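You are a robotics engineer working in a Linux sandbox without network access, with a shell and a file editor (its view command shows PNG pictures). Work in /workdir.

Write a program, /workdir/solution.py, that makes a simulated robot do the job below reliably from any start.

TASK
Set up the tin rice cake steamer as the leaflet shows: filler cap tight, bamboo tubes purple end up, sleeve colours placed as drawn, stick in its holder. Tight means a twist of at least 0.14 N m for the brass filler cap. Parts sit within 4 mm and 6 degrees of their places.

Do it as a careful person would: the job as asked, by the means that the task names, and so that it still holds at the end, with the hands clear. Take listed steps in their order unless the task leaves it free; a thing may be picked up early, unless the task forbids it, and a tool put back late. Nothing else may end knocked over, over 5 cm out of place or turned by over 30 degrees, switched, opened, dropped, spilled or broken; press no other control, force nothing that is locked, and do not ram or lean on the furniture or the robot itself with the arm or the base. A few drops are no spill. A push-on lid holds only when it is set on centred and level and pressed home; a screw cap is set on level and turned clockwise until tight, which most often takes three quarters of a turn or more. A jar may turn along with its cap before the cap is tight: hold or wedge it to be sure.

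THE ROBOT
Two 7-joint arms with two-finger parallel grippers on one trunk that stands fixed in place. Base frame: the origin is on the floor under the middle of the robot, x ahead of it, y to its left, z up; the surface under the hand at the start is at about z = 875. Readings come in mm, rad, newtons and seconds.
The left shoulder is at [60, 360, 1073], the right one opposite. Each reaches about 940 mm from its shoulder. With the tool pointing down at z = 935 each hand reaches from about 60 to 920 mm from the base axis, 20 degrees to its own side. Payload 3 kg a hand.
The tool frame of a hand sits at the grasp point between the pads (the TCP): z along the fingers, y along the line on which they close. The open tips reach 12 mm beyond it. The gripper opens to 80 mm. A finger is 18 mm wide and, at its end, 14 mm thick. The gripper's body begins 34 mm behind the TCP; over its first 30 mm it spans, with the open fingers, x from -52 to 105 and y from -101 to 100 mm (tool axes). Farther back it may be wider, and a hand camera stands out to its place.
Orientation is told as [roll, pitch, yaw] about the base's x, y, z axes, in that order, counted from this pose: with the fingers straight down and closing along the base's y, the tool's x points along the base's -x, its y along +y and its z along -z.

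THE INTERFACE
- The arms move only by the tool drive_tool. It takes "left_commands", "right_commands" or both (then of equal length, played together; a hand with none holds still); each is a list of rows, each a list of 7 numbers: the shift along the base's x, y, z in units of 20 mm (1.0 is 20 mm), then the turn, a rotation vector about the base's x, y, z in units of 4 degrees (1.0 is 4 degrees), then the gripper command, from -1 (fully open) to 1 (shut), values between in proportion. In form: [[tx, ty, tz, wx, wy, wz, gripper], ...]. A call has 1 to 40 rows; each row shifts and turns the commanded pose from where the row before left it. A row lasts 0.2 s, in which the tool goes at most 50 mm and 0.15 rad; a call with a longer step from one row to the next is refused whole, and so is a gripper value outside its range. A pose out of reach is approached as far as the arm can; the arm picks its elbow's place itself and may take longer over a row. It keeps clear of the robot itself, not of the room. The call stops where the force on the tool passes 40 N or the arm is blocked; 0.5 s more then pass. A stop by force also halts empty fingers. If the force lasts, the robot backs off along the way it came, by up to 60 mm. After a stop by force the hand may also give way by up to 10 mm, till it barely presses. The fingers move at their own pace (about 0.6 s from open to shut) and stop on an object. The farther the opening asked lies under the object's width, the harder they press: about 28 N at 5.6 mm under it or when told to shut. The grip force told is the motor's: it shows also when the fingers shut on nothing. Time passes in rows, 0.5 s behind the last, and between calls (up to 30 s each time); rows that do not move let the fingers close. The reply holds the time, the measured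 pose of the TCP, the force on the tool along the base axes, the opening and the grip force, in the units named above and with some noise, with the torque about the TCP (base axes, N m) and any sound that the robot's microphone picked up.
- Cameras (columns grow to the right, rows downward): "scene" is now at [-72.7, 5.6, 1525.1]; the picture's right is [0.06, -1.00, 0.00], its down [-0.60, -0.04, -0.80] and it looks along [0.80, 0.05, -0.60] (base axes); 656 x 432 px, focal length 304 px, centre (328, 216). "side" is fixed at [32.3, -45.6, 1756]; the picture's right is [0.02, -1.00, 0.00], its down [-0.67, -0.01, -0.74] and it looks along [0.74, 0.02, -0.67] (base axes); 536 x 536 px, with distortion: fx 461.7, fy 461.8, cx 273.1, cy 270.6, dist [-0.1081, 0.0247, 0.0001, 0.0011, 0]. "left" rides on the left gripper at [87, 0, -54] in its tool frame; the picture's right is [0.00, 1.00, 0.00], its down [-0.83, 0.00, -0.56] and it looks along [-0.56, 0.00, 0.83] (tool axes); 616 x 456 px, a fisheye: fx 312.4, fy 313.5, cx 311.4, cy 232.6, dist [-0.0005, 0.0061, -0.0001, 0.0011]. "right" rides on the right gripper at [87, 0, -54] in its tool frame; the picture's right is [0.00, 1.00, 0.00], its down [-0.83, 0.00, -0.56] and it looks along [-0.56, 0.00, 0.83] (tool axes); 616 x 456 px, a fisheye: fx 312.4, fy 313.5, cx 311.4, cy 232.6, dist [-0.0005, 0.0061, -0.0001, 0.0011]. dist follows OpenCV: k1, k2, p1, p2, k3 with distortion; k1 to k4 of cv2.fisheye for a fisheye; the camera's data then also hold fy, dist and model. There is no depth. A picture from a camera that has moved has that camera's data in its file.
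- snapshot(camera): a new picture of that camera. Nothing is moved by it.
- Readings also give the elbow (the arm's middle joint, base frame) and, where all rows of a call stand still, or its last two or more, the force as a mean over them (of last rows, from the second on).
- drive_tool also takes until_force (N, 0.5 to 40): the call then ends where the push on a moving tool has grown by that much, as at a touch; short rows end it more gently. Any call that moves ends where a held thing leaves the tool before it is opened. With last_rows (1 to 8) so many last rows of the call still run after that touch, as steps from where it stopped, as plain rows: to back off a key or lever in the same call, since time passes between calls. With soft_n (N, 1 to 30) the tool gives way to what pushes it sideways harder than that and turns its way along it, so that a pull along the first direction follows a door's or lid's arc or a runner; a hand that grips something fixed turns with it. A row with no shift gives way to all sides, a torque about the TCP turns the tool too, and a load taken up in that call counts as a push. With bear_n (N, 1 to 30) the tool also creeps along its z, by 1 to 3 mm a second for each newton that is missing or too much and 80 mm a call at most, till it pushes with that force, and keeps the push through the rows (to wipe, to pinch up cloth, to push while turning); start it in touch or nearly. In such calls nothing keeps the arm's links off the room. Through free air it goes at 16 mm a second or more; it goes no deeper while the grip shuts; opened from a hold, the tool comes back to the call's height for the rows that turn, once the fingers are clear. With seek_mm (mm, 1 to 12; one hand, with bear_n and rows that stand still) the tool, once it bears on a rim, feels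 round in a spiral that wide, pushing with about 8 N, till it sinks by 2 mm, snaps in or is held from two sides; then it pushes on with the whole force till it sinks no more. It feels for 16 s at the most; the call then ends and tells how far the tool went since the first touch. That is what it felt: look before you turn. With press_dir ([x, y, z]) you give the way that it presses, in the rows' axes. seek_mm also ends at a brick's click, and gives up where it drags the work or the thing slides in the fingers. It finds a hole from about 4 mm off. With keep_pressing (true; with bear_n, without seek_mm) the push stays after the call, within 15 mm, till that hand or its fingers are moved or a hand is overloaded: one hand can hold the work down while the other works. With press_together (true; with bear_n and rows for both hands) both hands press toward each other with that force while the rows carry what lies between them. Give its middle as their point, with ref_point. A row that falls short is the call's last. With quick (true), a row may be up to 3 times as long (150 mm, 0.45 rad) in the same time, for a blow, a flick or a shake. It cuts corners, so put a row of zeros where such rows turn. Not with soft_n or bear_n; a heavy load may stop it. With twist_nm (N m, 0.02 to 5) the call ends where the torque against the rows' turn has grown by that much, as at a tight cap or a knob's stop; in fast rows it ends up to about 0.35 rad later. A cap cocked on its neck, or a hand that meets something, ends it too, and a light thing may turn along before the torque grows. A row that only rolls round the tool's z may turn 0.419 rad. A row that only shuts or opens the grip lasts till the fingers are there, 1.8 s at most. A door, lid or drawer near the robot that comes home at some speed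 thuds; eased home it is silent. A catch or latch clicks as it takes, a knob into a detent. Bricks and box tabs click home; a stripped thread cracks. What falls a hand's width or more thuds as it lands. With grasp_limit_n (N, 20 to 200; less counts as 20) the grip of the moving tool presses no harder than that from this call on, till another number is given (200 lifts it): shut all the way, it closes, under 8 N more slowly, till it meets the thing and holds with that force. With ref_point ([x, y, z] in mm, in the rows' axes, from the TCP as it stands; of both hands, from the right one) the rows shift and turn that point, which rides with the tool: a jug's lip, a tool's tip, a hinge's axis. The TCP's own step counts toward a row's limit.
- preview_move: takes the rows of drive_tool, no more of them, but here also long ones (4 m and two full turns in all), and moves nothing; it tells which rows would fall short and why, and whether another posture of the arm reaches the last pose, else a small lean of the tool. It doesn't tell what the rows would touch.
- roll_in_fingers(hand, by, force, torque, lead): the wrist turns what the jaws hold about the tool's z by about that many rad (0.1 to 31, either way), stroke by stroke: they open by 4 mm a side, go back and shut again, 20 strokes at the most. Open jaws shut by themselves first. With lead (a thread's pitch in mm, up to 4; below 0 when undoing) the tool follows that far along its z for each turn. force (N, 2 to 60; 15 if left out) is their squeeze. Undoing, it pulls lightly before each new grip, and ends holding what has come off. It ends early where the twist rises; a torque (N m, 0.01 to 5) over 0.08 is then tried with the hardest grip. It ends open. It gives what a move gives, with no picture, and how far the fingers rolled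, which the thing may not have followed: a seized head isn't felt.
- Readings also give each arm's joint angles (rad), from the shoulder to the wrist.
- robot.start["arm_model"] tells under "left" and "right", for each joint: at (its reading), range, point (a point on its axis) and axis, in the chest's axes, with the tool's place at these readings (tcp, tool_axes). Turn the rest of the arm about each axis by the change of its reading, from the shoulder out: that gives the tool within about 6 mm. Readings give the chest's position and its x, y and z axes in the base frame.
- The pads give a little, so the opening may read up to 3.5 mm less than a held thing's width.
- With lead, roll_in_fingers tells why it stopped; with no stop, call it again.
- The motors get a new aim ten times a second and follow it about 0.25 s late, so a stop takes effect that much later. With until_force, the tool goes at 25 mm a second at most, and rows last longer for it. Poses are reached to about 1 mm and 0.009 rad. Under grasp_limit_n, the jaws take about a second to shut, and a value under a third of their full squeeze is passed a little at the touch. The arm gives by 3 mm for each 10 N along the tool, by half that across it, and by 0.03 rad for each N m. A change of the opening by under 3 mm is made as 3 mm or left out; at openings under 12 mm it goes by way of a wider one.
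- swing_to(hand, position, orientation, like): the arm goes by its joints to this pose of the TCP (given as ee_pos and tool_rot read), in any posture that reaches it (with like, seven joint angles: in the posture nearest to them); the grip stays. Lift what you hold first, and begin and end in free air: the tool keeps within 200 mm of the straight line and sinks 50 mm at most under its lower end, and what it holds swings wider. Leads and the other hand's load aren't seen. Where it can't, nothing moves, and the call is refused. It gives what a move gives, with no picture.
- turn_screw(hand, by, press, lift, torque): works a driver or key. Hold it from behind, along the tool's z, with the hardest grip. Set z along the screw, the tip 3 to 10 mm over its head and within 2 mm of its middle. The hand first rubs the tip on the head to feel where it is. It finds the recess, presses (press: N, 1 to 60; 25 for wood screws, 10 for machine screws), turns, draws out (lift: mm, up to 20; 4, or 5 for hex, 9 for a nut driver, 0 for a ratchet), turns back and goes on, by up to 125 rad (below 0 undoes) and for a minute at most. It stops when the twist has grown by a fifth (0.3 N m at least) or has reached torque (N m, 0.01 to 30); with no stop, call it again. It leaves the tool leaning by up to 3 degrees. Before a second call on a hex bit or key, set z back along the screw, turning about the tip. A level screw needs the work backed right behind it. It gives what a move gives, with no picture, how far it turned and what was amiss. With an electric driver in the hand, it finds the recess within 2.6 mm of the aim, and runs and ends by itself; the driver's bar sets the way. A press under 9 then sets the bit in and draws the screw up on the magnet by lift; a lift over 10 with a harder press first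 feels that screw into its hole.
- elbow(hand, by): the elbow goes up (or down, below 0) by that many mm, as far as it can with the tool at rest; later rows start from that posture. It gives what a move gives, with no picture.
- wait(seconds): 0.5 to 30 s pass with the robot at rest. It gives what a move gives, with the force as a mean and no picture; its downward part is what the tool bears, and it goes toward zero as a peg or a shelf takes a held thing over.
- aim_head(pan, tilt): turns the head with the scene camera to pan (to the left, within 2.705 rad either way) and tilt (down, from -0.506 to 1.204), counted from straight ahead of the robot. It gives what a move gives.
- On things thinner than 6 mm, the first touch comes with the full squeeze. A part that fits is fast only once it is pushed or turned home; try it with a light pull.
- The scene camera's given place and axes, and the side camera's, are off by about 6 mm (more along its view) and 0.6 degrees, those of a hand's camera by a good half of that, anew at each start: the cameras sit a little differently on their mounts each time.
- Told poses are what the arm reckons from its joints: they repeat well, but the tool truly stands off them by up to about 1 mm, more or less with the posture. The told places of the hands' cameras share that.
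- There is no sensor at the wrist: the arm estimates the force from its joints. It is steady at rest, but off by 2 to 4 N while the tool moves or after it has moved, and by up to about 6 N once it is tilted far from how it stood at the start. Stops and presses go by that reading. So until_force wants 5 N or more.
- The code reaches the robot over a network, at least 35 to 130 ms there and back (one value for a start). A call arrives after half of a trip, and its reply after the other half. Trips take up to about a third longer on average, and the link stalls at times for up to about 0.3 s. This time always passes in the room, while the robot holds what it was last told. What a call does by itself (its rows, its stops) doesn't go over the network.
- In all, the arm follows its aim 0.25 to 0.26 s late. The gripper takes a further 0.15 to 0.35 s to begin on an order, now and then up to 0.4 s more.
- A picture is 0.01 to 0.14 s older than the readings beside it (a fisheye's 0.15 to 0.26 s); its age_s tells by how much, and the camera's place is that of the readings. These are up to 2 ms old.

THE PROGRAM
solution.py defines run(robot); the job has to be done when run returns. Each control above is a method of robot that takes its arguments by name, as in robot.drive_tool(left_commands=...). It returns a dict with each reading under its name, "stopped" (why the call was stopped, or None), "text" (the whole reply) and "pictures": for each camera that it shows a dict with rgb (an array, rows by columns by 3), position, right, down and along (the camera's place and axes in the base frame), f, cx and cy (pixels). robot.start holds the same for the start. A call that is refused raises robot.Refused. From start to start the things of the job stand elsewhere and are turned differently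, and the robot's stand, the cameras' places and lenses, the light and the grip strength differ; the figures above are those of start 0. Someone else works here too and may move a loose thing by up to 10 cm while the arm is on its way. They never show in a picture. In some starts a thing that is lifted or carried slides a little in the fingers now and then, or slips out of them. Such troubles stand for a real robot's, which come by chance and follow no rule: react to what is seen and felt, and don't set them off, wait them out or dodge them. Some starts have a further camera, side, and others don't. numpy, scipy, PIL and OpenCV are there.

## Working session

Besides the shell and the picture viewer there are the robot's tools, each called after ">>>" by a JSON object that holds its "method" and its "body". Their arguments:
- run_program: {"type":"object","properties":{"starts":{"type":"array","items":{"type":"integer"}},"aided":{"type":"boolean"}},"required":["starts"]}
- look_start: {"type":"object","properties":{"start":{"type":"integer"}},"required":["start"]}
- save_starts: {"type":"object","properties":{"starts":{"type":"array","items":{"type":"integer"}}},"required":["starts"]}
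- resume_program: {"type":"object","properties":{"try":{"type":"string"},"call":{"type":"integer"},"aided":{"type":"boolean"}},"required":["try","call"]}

Start 0 reads:
clock: 0.0
left_ee_pos: [621.2, 223.7, 1233.7]
left_tool_rot: [0.0, -0.002, 0.0]
left_ft_force: [0.0, 0.0, 0.0]
left_wrist_torque: [0.0, 0.0, 0.0]
left_width: 80.0
left_grasp_force: 0.0
left_joint angles: [0.152, 0.058, 0.091, 1.58, -0.005, 1.503, 0.243]
left_elbow: [158.1, 337.1, 1383.9]
right_ee_pos: [587.3, -364.4, 1208.0]
right_tool_rot: [0.0, 0.0, 0.0]
right_ft_force: [0.0, 0.0, 0.0]
right_wrist_torque: [0.0, 0.0, 0.0]
right_width: 80.0
right_grasp_force: 0.0
right_joint angles: [0.003, -0.112, -0.01, 1.847, -0.002, 1.407, -0.009]
right_elbow: [107.0, -360.8, 1396.1]
chest position: [0.0, 0.0, 1073.1]
chest axes: [[1.0, 0.0, 0.0], [0.0, 1.0, 0.0], [0.0, 0.0, 1.0]]
head pan, tilt: [0.061, 0.648]
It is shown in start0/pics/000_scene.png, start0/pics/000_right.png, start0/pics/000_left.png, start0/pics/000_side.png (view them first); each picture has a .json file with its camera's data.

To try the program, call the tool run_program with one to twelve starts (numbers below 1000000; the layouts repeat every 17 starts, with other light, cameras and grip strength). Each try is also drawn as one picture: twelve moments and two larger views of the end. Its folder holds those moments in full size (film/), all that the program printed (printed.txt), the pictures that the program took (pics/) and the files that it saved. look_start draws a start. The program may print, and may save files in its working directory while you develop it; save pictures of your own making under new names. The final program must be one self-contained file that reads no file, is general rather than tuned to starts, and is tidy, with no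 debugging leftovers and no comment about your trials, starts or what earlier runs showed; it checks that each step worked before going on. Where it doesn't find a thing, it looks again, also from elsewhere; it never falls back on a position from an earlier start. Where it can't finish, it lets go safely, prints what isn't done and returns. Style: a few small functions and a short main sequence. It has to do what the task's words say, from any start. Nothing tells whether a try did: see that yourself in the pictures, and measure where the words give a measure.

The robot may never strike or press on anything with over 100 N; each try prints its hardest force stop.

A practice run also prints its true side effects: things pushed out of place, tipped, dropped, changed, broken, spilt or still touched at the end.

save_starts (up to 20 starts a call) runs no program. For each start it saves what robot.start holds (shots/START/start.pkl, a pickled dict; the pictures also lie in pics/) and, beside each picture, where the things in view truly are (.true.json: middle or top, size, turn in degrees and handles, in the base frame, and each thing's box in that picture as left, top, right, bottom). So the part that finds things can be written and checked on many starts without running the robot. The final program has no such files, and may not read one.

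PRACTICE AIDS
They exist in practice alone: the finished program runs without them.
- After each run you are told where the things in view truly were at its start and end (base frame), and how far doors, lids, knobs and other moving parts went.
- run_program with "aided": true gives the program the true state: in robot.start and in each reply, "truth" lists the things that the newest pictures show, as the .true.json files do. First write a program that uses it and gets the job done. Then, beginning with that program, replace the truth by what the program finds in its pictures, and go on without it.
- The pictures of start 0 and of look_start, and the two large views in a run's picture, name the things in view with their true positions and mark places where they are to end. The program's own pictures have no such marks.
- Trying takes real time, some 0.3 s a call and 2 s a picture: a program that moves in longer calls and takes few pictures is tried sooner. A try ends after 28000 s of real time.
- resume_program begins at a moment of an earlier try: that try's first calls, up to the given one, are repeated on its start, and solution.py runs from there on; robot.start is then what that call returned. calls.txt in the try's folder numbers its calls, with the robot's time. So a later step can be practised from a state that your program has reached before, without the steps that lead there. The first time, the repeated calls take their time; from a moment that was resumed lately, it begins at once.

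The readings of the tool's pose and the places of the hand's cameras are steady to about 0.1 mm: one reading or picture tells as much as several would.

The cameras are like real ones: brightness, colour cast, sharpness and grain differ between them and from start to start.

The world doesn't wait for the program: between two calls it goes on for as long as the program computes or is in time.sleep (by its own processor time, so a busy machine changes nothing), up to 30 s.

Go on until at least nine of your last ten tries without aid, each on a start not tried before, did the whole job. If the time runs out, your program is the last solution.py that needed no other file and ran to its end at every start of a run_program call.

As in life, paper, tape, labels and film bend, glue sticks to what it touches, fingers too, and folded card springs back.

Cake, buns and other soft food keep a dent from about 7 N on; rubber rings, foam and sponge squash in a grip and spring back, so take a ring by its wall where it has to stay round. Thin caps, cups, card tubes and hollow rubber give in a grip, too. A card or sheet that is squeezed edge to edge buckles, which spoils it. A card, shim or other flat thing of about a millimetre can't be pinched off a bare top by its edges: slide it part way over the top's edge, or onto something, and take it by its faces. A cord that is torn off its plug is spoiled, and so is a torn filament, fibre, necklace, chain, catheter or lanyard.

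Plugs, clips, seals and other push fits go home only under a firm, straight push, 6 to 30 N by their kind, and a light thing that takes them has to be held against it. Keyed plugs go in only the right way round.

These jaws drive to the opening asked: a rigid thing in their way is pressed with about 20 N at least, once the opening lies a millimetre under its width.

```bash
cd /workdir; ls -laR . | head -60; nproc; free -g; python3 -V; python3 -c "import cv2, scipy, numpy; print(cv2.__version__, scipy.__version__, numpy.__version__)"
```

```text
.:
total 16
drwxr-xr-x  4 agent agent 4096 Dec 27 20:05 .
drwxr-xr-x 22 root  root  4096 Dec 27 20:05 ..
drwxr-xr-x  2 agent agent 4096 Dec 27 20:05 pics
drwxr-xr-x  3 agent agent 4096 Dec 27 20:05 start0

./pics:
total 8
drwxr-xr-x 2 agent agent 4096 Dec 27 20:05 .
drwxr-xr-x 4 agent agent 4096 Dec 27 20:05 ..

./start0:
total 12
drwxr-xr-x 3 agent agent 4096 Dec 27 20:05 .
drwxr-xr-x 4 agent agent 4096 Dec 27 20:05 ..
drwxr-xr-x 2 agent agent 4096 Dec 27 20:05 pics

./start0/pics:
total 1700
drwxr-xr-x 2 agent agent   4096 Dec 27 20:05 .
drwxr-xr-x 3 agent agent   4096 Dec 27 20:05 ..
-rw-r--r-- 1 agent agent    272 Jan  1  1970 000_left.json
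-rw-r--r-- 1 agent agent 414932 Jan  1  1970 000_left.png
-rw-r--r-- 1 agent agent    272 Jan  1  1970 000_right.json
-rw-r--r-- 1 agent agent 407363 Jan  1  1970 000_right.png
-rw-r--r-- 1 agent agent    194 Jan  1  1970 000_scene.json
-rw-r--r-- 1 agent agent 419552 Jan  1  1970 000_scene.png
-rw-r--r-- 1 agent agent    272 Jan  1  1970 000_side.json
-rw-r--r-- 1 agent agent 465525 Jan  1  1970 000_side.png
2
               total        used        free      shared  buff/cache   available
Mem:               3           0           3           0           0           3
Swap:              0           0           0
Python 3.13.15
4.12.0 1.16.1 2.3.5
```

View /workdir/start0/pics/000_scene.png

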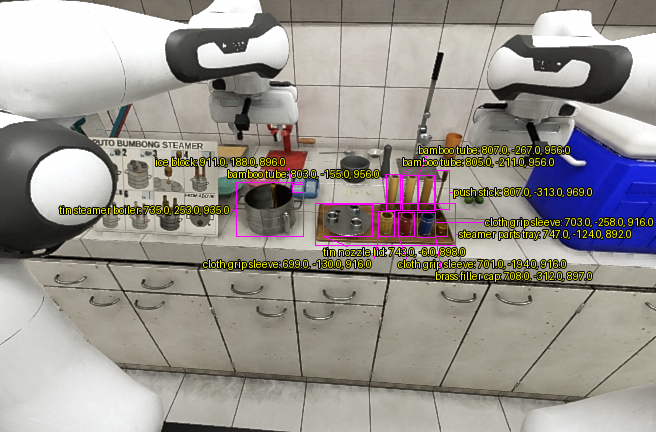

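View /workdir/start0/pics/000_right.png

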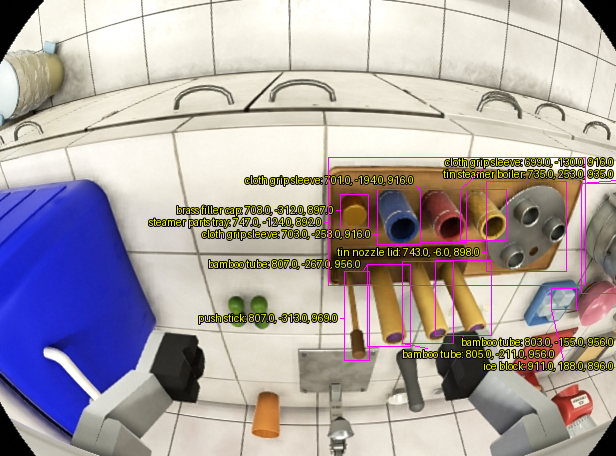

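View /workdir/start0/pics/000_left.png

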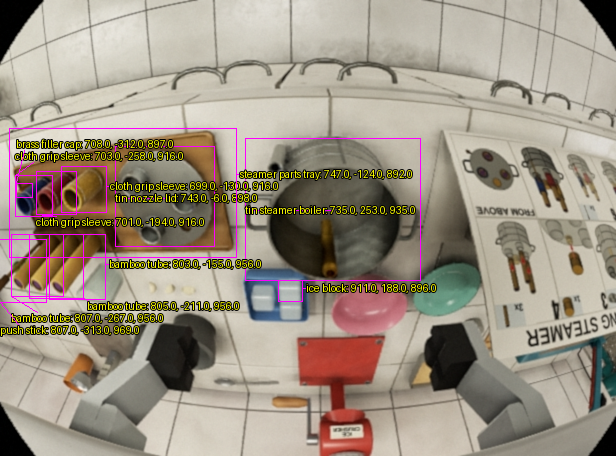

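View /workdir/start0/pics/000_side.png

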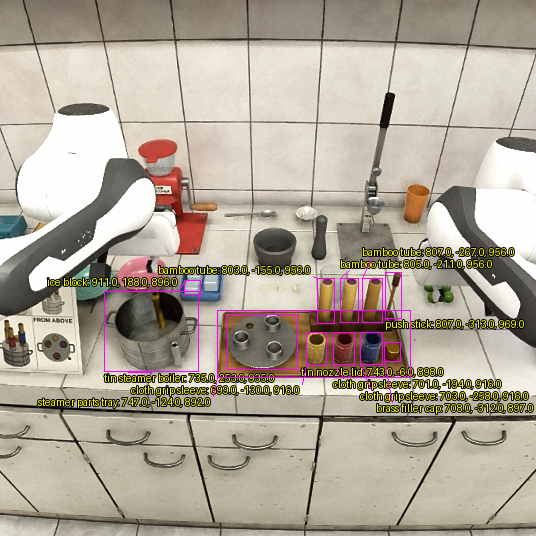

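>>> {"method": "save_starts", "body": {"starts": [0,1,2,3,4,5,6,7,8,9,10,11,12,13,14,15,16]}}

```text
shots/0: start.pkl, pics/000_scene.true.json, pics/000_right.true.json, pics/000_left.true.json, pics/000_side.true.json
shots/1: start.pkl, pics/000_scene.true.json, pics/000_right.true.json, pics/000_left.true.json, pics/000_side.true.json
shots/2: start.pkl, pics/000_scene.true.json, pics/000_right.true.json, pics/000_left.true.json, pics/000_side.true.json
shots/3: start.pkl, pics/000_scene.true.json, pics/000_right.true.json, pics/000_left.true.json, pics/000_side.true.json
shots/4: start.pkl, pics/000_scene.true.json, pics/000_right.true.json, pics/000_left.true.json, pics/000_side.true.json
shots/5: start.pkl, pics/000_scene.true.json, pics/000_right.true.json, pics/000_left.true.json, pics/000_side.true.json
shots/6: start.pkl, pics/000_scene.true.json, pics/000_right.true.json, pics/000_left.true.json, pics/000_side.true.json
shots/7: start.pkl, pics/000_scene.true.json, pics/000_right.true.json, pics/000_left.true.json, pics/000_side.true.json
shots/8: start.pkl, pics/000_scene.true.json, pics/000_right.true.json, pics/000_left.true.json, pics/000_side.true.json
shots/9: start.pkl, pics/000_scene.true.json, pics/000_right.true.json, pics/000_left.true.json, pics/000_side.true.json
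shots/10: start.pkl, pics/000_scene.true.json, pics/000_right.true.json, pics/000_left.true.json, pics/000_side.true.json
shots/11: start.pkl, pics/000_scene.true.json, pics/000_right.true.json, pics/000_left.true.json, pics/000_side.true.json
shots/12: start.pkl, pics/000_scene.true.json, pics/000_right.true.json, pics/000_left.true.json, pics/000_side.true.json
shots/13: start.pkl, pics/000_scene.true.json, pics/000_right.true.json, pics/000_left.true.json, pics/000_side.true.json
shots/14: start.pkl, pics/000_scene.true.json, pics/000_right.true.json, pics/000_left.true.json, pics/000_side.true.json
shots/15: start.pkl, pics/000_scene.true.json, pics/000_right.true.json, pics/000_left.true.json, pics/000_side.true.json
shots/16: start.pkl, pics/000_scene.true.json, pics/000_right.true.json, pics/000_left.true.json, pics/000_side.true.json
```

```bash
cd /workdir; cat start0/pics/*.json; ls -R shots | head -40
```

```text
{"position": [534.4, 223.1, 1286.6], "right": [0.0007, 1.0, -0.0004], "down": [0.8262, -0.0004, 0.5634], "along": [0.5634, -0.0006, -0.8262], "f": 312.4, "cx": 311.4, "cy": 232.6, "fy": 313.5, "dist": [-0.0005, 0.0061, -0.0001, 0.0011], "model": "fisheye", "age_s": 0.234}{"position": [501.7, -363.7, 1261.8], "right": [0.0004, 1.0, -0.0011], "down": [0.8268, 0.0003, 0.5624], "along": [0.5624, -0.0011, -0.8268], "f": 312.4, "cx": 311.4, "cy": 232.6, "fy": 313.5, "dist": [-0.0005, 0.0061, -0.0001, 0.0011], "model": "fisheye", "age_s": 0.181}{"position": [-72.7, 5.6, 1525.1], "right": [0.0618, -0.9981, 0.0], "down": [-0.6025, -0.0373, -0.7973], "along": [0.7957, 0.0493, -0.6036], "f": 303.8, "cx": 328.0, "cy": 216.0, "age_s": 0.082}{"position": [32.3, -45.6, 1756.0], "right": [0.0209, -0.9998, 0.0], "down": [-0.6692, -0.014, -0.7429], "along": [0.7428,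 0.0155, -0.6694], "f": 461.7, "cx": 273.1, "cy": 270.6, "fy": 461.8, "dist": [-0.1081, 0.0247, 0.0001, 0.0011, 0], "model": "radial", "age_s": 0.094}shots:
0
1
10
11
12
13
14
15
16
2
3
4
5
6
7
8
9

shots/0:
pics
start.pkl

shots/0/pics:
000_left.json
000_left.png
000_left.true.json
000_right.json
000_right.png
000_right.true.json
000_scene.json
000_scene.png
000_scene.true.json
000_side.json
000_side.png
000_side.true.json

shots/1:
pics
start.pkl
```

```bash
cd /workdir; cat shots/0/pics/000_scene.true.json; echo; python3 -c "
import pickle
s=pickle.load(open('shots/0/start.pkl','rb'))
for k,v in s.items():
    if k!='pictures': print(k, v)
print({k:{kk:(vv if kk!='rgb' else vv.shape) for kk,vv in v.items()} for k,v in s['pictures'].items()})
"
```

```text
{"time_s": 0.0, "things": [{"name": "tin steamer boiler", "centre": [735.0, 253.0, 935.0], "size": [224.0, 162.0, 120.0], "yaw": -95.0, "tilt": 0, "foot_top_z": [875.0, 995.0], "box": [236, 182, 303, 236]}, {"name": "tin nozzle lid", "centre": [743.0, -6.0, 898.0], "size": [166.0, 166.0, 34.0], "yaw": -53.0, "tilt": 0, "foot_top_z": [881.0, 915.0], "box": [323, 204, 372, 236]}, {"name": "bamboo tube", "centre": [803.0, -155.0, 956.0], "size": [30.0, 30.0, 150.0], "yaw": -88.0, "tilt": 0, "foot_top_z": [881.0, 1031.0], "box": [386, 174, 400, 210]}, {"name": "cloth grip sleeve", "centre": [701.0, -194.0, 916.0], "size": [41.0, 41.0, 70.0], "yaw": -88.0, "tilt": 0, "foot_top_z": [881.0, 951.0], "box": [398, 212, 414, 236]}, {"name": "bamboo tube", "centre": [805.0, -211.0, 956.0], "size": [30.0, 30.0, 150.0], "yaw": -88.0, "tilt": 0, "foot_top_z": [881.0, 1031.0], "box": [402, 175, 417, 210]}, {"name": "cloth grip sleeve", "centre": [703.0, -258.0, 916.0], "size": [41.0, 41.0, 70.0], "yaw": -88.0, "tilt": 0, "foot_top_z":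 [881.0, 951.0], "box": [417, 212, 435, 237]}, {"name": "bamboo tube", "centre": [807.0, -267.0, 956.0], "size": [30.0, 30.0, 150.0], "yaw": -88.0, "tilt": 0, "foot_top_z": [881.0, 1031.0], "box": [418, 175, 434, 210]}, {"name": "cloth grip sleeve", "centre": [699.0, -130.0, 916.0], "size": [41.0, 41.0, 70.0], "yaw": -88.0, "tilt": 0, "foot_top_z": [881.0, 951.0], "box": [378, 211, 394, 236]}, {"name": "push stick", "centre": [807.0, -313.0, 969.0], "size": [16.0, 16.0, 175.0], "yaw": -88.0, "tilt": 1, "foot_top_z": [881.0, 1056.0], "box": [435, 170, 449, 209]}, {"name": "brass filler cap", "centre": [708.0, -312.0, 897.0], "size": [32.0, 32.0, 32.0], "yaw": -88.0, "tilt": 0, "foot_top_z": [881.0, 913.0], "box": [435, 222, 447, 236]}, {"name": "steamer parts tray", "centre": [747.0, -124.0, 892.0], "size": [440.0, 200.0, 34.0], "yaw": -88.0, "tilt": 0, "foot_top_z": [875.0, 909.0], "box": [315, 203, 455, 245]}, {"name": "ice block", "centre": [911.0, 188.0, 896.0], "size": [38.0, 38.0, 34.0], "yaw": -180.0, "tilt": 0, "foot_top_z": [879.0, 913.0], "box": [292, 184, 303, 192]}]}
stopped None
text clock: 0.0
left_ee_pos: [621.2, 223.7, 1233.7]
left_tool_rot: [0.0, -0.002, 0.0]
left_ft_force: [0.0, 0.0, 0.0]
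left_wrist_torque: [0.0, 0.0, 0.0]
left_width: 80.0
left_grasp_force: 0.0
left_joint angles: [0.152, 0.058, 0.091, 1.58, -0.005, 1.503, 0.243]
left_elbow: [158.1, 337.1, 1383.9]
right_ee_pos: [587.3, -364.4, 1208.0]
right_tool_rot: [0.0, 0.0, 0.0]
right_ft_force: [0.0, 0.0, 0.0]
right_wrist_torque: [0.0, 0.0, 0.0]
right_width: 80.0
right_grasp_force: 0.0
right_joint angles: [0.003, -0.112, -0.01, 1.847, -0.002, 1.407, -0.009]
right_elbow: [107.0, -360.8, 1396.1]
chest position: [0.0, 0.0, 1073.1]
chest axes: [[1.0, 0.0, 0.0], [0.0, 1.0, 0.0], [0.0, 0.0, 1.0]]
head pan, tilt: [0.061, 0.648]
clock 0.0
left_ee_pos [621.2, 223.7, 1233.7]
left_tool_rot [0.0, -0.002, 0.0]
left_ft_force [0.0, 0.0, 0.0]
left_wrist_torque [0.0, 0.0, 0.0]
left_width 80.0
left_grasp_force 0.0
left_joint angles [0.152, 0.058, 0.091, 1.58, -0.005, 1.503, 0.243]
left_elbow [158.1, 337.1, 1383.9]
right_ee_pos [587.3, -364.4, 1208.0]
right_tool_rot [0.0, 0.0, 0.0]
right_ft_force [0.0, 0.0, 0.0]
right_wrist_torque [0.0, 0.0, 0.0]
right_width 80.0
right_grasp_force 0.0
right_joint angles [0.003, -0.112, -0.01, 1.847, -0.002, 1.407, -0.009]
right_elbow [107.0, -360.8, 1396.1]
chest position [0.0, 0.0, 1073.1]
chest axes [[1.0, 0.0, 0.0], [0.0, 1.0, 0.0], [0.0, 0.0, 1.0]]
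head pan, tilt [0.061, 0.648]
arm_model {'left': {'at': [0.15202, 0.05812, 0.08988, 1.57935, -0.00576, 1.50343, 0.2426], 'range': [[-2.86234, 2.86234], [-1.72788, 1.72788], [-2.86234, 2.86234], [0.10472, 3.03687], [-2.86234, 2.86234], [-0.57596, 3.12414], [-3.64774, 2.07694]], 'point': [[60.0, 360.0, 0.0], [60.0, 360.0, 0.0], [78.1, 357.2, 315.5], [158.1, 337.5, 310.7], [535.5, 244.7, 367.5], [535.5, 244.7, 367.5], [621.0, 223.7, 260.6]], 'axis': [[0.0, 0.0, -1.0], [0.1514, 0.9885, 0.0], [-0.0573, 0.0088, -0.9983], [0.2394, 0.9709, -0.0052], [-0.9687, 0.2392, 0.0663], [0.2398, 0.9708, 0.0006], [-0.0011, -0.0003, 1.0]], 'slides': [False, False, False, False, False, False, False], 'tcp': [621.1, 223.7, 160.6], 'tool_axes': [[-1.0, -0.0005, -0.0011], [-0.0005, 1.0, 0.0003], [0.0011, 0.0003, -1.0]]}, 'right': {'at': [0.00314, -0.111, -0.01082, 1.84586, -0.0014, 1.40691, -0.00785], 'range': [[-2.86234, 2.86234], [-1.72788, 1.72788], [-2.86234, 2.86234], [0.10472, 3.03687], [-2.86234, 2.86234], [-0.57596, 3.12414], [-3.64774, 2.07694]], 'point': [[60.0, -360.0, 0.0], [60.0, -360.0, 0.0], [25.0, -360.1, 314.1], [107.0, -360.7, 323.2], [499.3, -363.7, 341.9], [499.3, -363.7, 341.9], [587.3, -364.4, 234.9]], 'axis': [[0.0, 0.0, 1.0], [-0.0032, 1.0, 0.0], [-0.1108, -0.0004, 0.9938], [0.0075, 1.0, 0.0012], [0.9866, -0.0072, -0.1633], [0.0073, 1.0, -0.0003], [-0.0001, -0.0003, -1.0]], 'slides': [False, False, False, False, False, False, False], 'tcp': [587.3, -364.4, 134.9], 'tool_axes': [[-1.0, -0.0006, 0.0001], [-0.0006, 1.0, -0.0003], [-0.0001, -0.0003, -1.0]]}}
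{'scene': {'position': array([ -72.7,    5.6, 1525.1]), 'right': array([ 0.0618, -0.9981,  0.    ]), 'down': array([-0.6025, -0.0373, -0.7973]), 'along': array([ 0.7957,  0.0493, -0.6036]), 'f': 303.8, 'cx': 328.0, 'cy': 216.0, 'age_s': 0.082, 'rgb': (432, 656, 3)}, 'right': {'position': array([ 501.7, -363.7, 1261.8]), 'right': array([ 4.0e-04,  1.0e+00, -1.1e-03]), 'down': array([8.268e-01, 3.000e-04, 5.624e-01]), 'along': array([ 0.5624, -0.0011, -0.8268]), 'f': 312.4, 'cx': 311.4, 'cy': 232.6, 'fy': 313.5, 'dist': array([-0.0005,  0.0061, -0.0001,  0.0011]), 'model': 'fisheye', 'age_s': 0.181, 'rgb': (456, 616, 3)}, 'left': {'position': array([ 534.4,  223.1, 1286.6]), 'right': array([ 7.e-04,  1.e+00, -4.e-04]), 'down': array([ 8.262e-01, -4.000e-04,  5.634e-01]), 'along': array([ 5.634e-01, -6.000e-04, -8.262e-01]), 'f': 312.4, 'cx': 311.4, 'cy': 232.6, 'fy': 313.5, 'dist': array([-0.0005,  0.0061, -0.0001,  0.0011]), 'model': 'fisheye', 'age_s': 0.234, 'rgb': (456, 616, 3)}, 'side': {'position': array([  32.3,  -45.6, 1756. ]), 'right': array([ 0.0209, -0.9998,  0.    ]), 'down': array([-0.6692, -0.014 , -0.7429]), 'along': array([ 0.7428,  0.0155, -0.6694]), 'f': 461.7, 'cx': 273.1, 'cy': 270.6, 'fy': 461.8, 'dist': array([-1.081e-01,  2.470e-02,  1.000e-04,  1.100e-03,  0.000e+00]), 'model': 'radial', 'age_s': 0.094, 'rgb': (536, 536, 3)}}
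```

```bash
cd /workdir; mkdir -p tmp; python3 -c "
import cv2,numpy as np
for cam in ['scene','side']:
    ims=[cv2.imread(f'shots/{i}/pics/000_{cam}.png') for i in range(17)]
    print([im.shape for im in ims])
a=cv2.imread('shots/0/pics/000_scene.png')
cv2.imwrite('tmp/a.png',cv2.resize(a[110:270,70:490],None,fx=4,fy=4,interpolation=cv2.INTER_CUBIC))
a=cv2.imread('shots/0/pics/000_left.png')
cv2.imwrite('tmp/b.png',cv2.resize(a[::-1,::-1],None,fx=2.5,fy=2.5,interpolation=cv2.INTER_CUBIC))
"
```

```text
[(432, 656, 3), (432, 656, 3), (432, 656, 3), (432, 656, 3), (432, 656, 3), (432, 656, 3), (432, 656, 3), (432, 656, 3), (432, 656, 3), (432, 656, 3), (432, 656, 3), (432, 656, 3), (432, 656, 3), (432, 656, 3), (432, 656, 3), (432, 656, 3), (432, 656, 3)]
[(536, 536, 3), (536, 536, 3), (536, 536, 3), (536, 536, 3), (536, 536, 3), (536, 536, 3), (536, 536, 3), (536, 536, 3), (536, 536, 3), (536, 536, 3), (536, 536, 3), (536, 536, 3), (536, 536, 3), (536, 536, 3), (536, 536, 3), (536, 536, 3), (536, 536, 3)]
```

View /workdir/tmp/a.png

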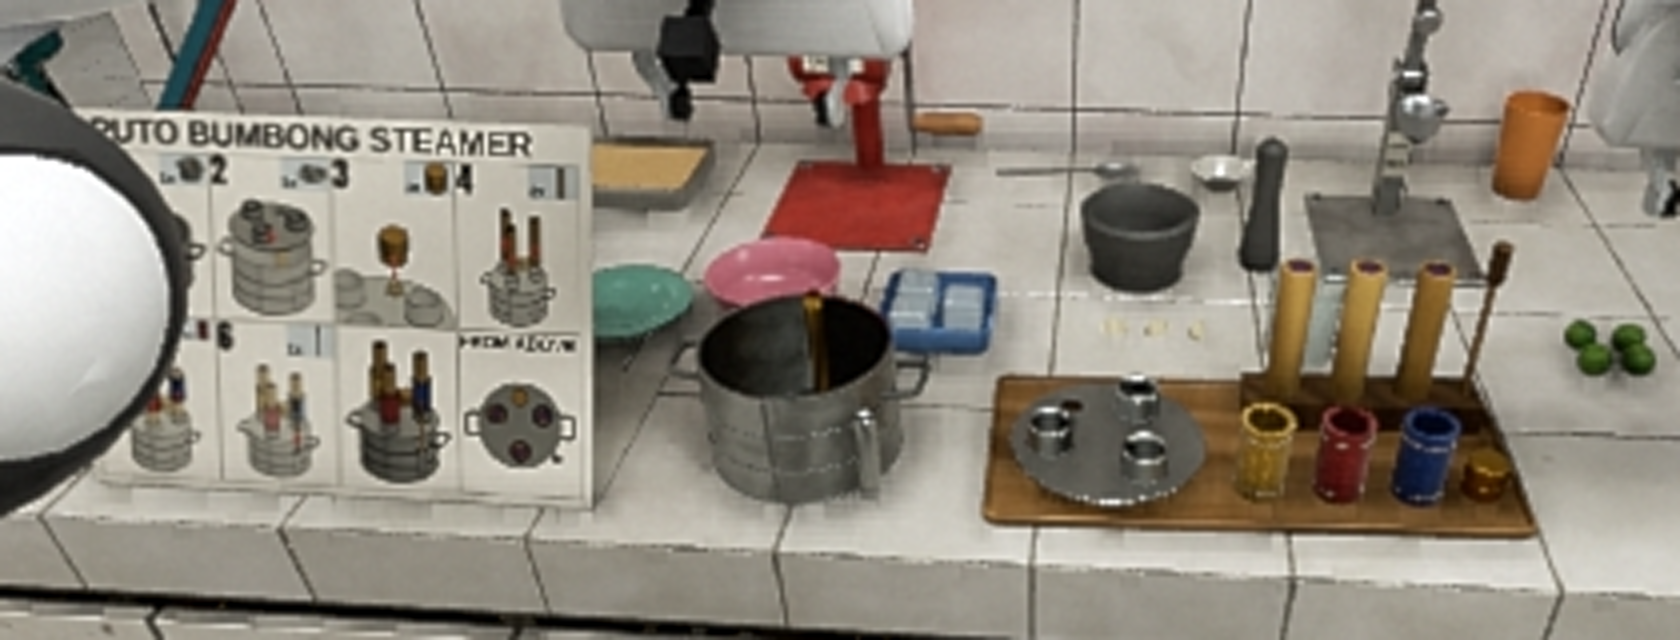

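View /workdir/tmp/b.png

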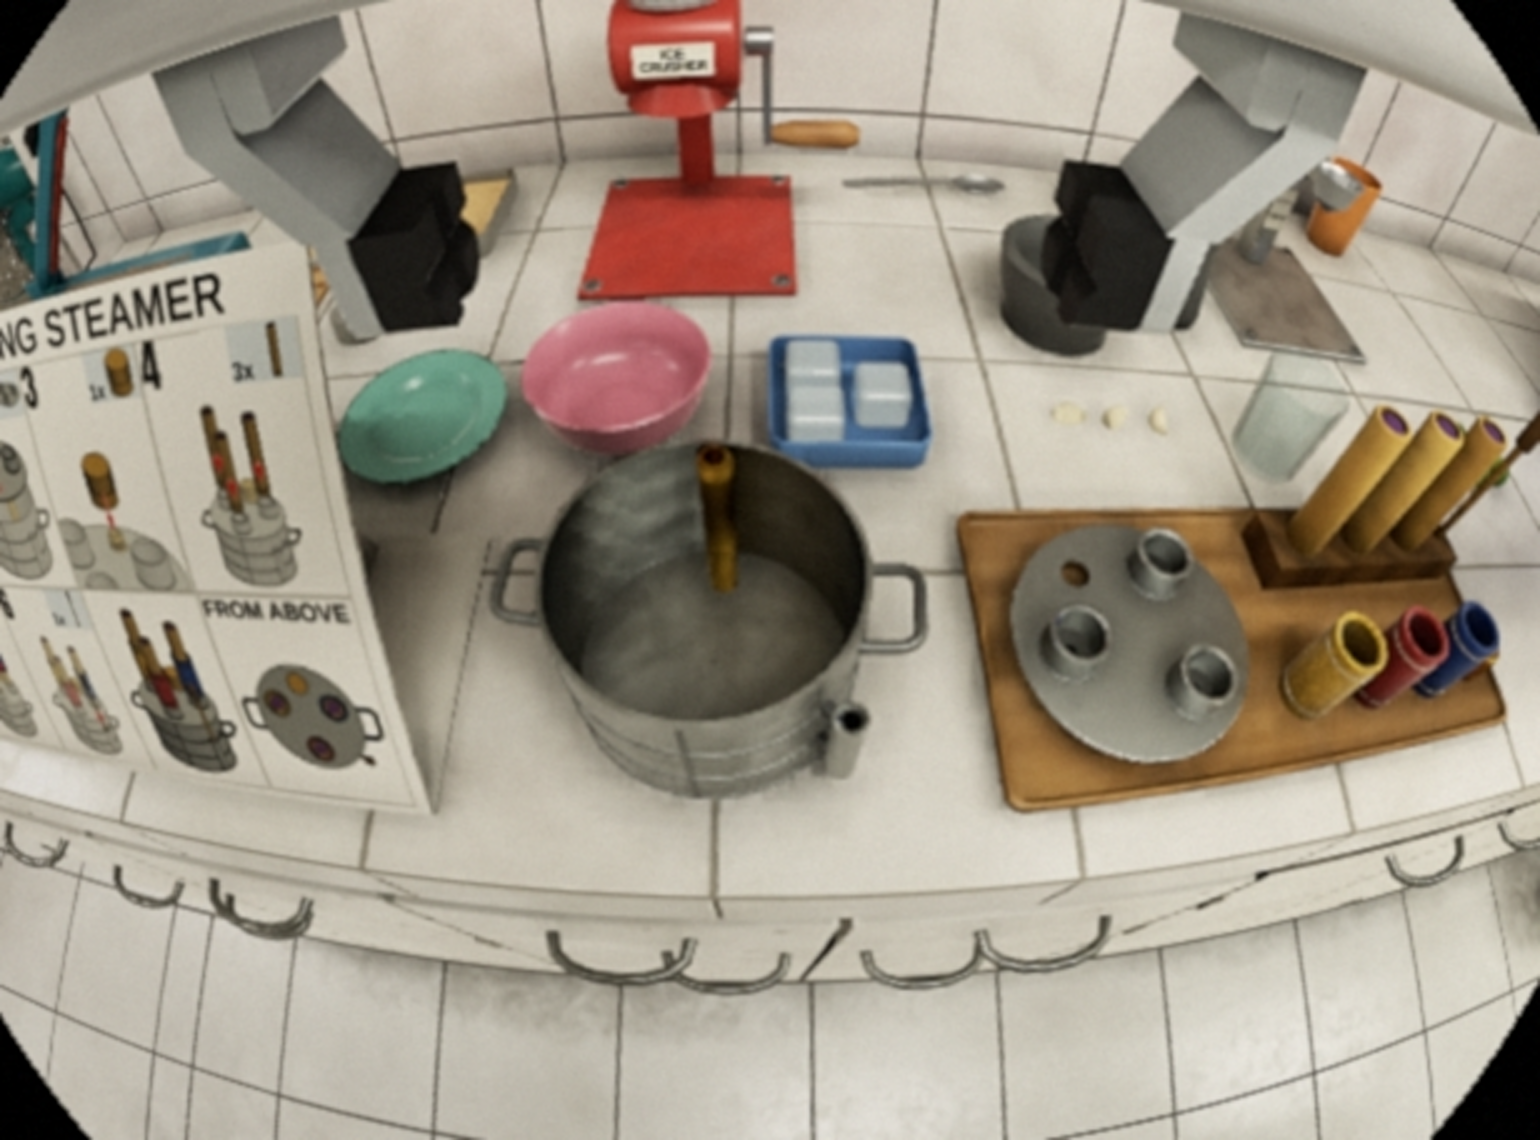

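```bash
cd /workdir; python3 -c "
import json,pickle
for i in range(17):
    s=pickle.load(open(f'shots/{i}/start.pkl','rb'))
    T={}
    allt=[]
    for c in ['scene','side','left','right']:
        for t in json.load(open(f'shots/{i}/pics/000_{c}.true.json'))['things']:
            k=(t['name'],tuple(t['centre']))
            if k not in T: T[k]=t
    print('---',i,s['left_ee_pos'],s['right_ee_pos'],s['chest position'],s['head pan, tilt'],list(s['pictures']))
    for k,t in sorted(T.items()):
        print('   ',t['name'],t['centre'],t['size'],t['yaw'],t['tilt'],t['foot_top_z'], {k:v for k,v in t.items() if k not in ('name','centre','size','yaw','tilt','foot_top_z','box')} or '')
" > tmp/truth.txt; head -100 tmp/truth.txt
```

```text
--- 0 [621.2, 223.7, 1233.7] [587.3, -364.4, 1208.0] [0.0, 0.0, 1073.1] [0.061, 0.648] ['scene', 'right', 'left', 'side']
    bamboo tube [803.0, -155.0, 956.0] [30.0, 30.0, 150.0] -88.0 0 [881.0, 1031.0] 
    bamboo tube [805.0, -211.0, 956.0] [30.0, 30.0, 150.0] -88.0 0 [881.0, 1031.0] 
    bamboo tube [807.0, -267.0, 956.0] [30.0, 30.0, 150.0] -88.0 0 [881.0, 1031.0] 
    brass filler cap [708.0, -312.0, 897.0] [32.0, 32.0, 32.0] -88.0 0 [881.0, 913.0] 
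    cloth grip sleeve [699.0, -130.0, 916.0] [41.0, 41.0, 70.0] -88.0 0 [881.0, 951.0] 
    cloth grip sleeve [701.0, -194.0, 916.0] [41.0, 41.0, 70.0] -88.0 0 [881.0, 951.0] 
    cloth grip sleeve [703.0, -258.0, 916.0] [41.0, 41.0, 70.0] -88.0 0 [881.0, 951.0] 
    ice block [911.0, 188.0, 896.0] [38.0, 38.0, 34.0] -180.0 0 [879.0, 913.0] 
    push stick [807.0, -313.0, 969.0] [16.0, 16.0, 175.0] -88.0 1 [881.0, 1056.0] 
    steamer parts tray [747.0, -124.0, 892.0] [440.0, 200.0, 34.0] -88.0 0 [875.0, 909.0] 
    tin nozzle lid [743.0, -6.0, 898.0] [166.0, 166.0, 34.0] -53.0 0 [881.0, 915.0] 
    tin steamer boiler [735.0, 253.0, 935.0] [224.0, 162.0, 120.0] -95.0 0 [875.0, 995.0] 
--- 1 [643.2, 161.2, 1198.5] [545.0, -327.3, 1252.8] [0.1, 0.0, 1073.1] [-0.002, 0.628] ['scene', 'right', 'left', 'side']
    bamboo tube [801.0, -156.0, 956.0] [30.0, 30.0, 150.0] -89.0 0 [881.0, 1031.0] 
    bamboo tube [802.0, -212.0, 956.0] [30.0, 30.0, 150.0] -89.0 0 [881.0, 1031.0] 
    bamboo tube [803.0, -268.0, 956.0] [30.0, 30.0, 150.0] -89.0 0 [881.0, 1031.0] 
    brass filler cap [704.0, -312.0, 897.0] [32.0, 32.0, 32.0] -89.0 0 [881.0, 913.0] 
    cloth grip sleeve [697.0, -131.0, 916.0] [41.0, 41.0, 70.0] -89.0 0 [881.0, 951.0] 
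    cloth grip sleeve [698.0, -195.0, 916.0] [41.0, 41.0, 70.0] -89.0 0 [881.0, 951.0] 
    cloth grip sleeve [700.0, -259.0, 916.0] [41.0, 41.0, 70.0] -89.0 0 [881.0, 951.0] 
    ice block [911.0, 188.0, 896.0] [38.0, 38.0, 34.0] -180.0 0 [879.0, 913.0] 
    ice block [935.0, 140.0, 896.0] [38.0, 38.0, 34.0] -180.0 0 [879.0, 913.0] 
    ice block [959.0, 188.0, 896.0] [38.0, 38.0, 34.0] -180.0 0 [879.0, 913.0] 
    ice tub [935.0, 165.0, 890.0] [110.0, 110.0, 30.0] -180.0 0 [875.0, 905.0] 
    push stick [802.0, -314.0, 969.0] [16.0, 16.0, 175.0] -89.0 1 [881.0, 1056.0] 
    tin nozzle lid [742.0, -6.0, 898.0] [166.0, 166.0, 34.0] -54.0 0 [881.0, 915.0] 
    tin steamer boiler [737.0, 242.0, 935.0] [224.0, 162.0, 120.0] -86.0 0 [875.0, 995.0] Traceback (most recent call last):
  File "<string>", line 11, in <module>
    print('---',i,s['left_ee_pos'],s['right_ee_pos'],s['chest position'],s['head pan, tilt'],list(s['pictures']))
                                                                         ~^^^^^^^^^^^^^^^^^^
KeyError: 'head pan, tilt'
```

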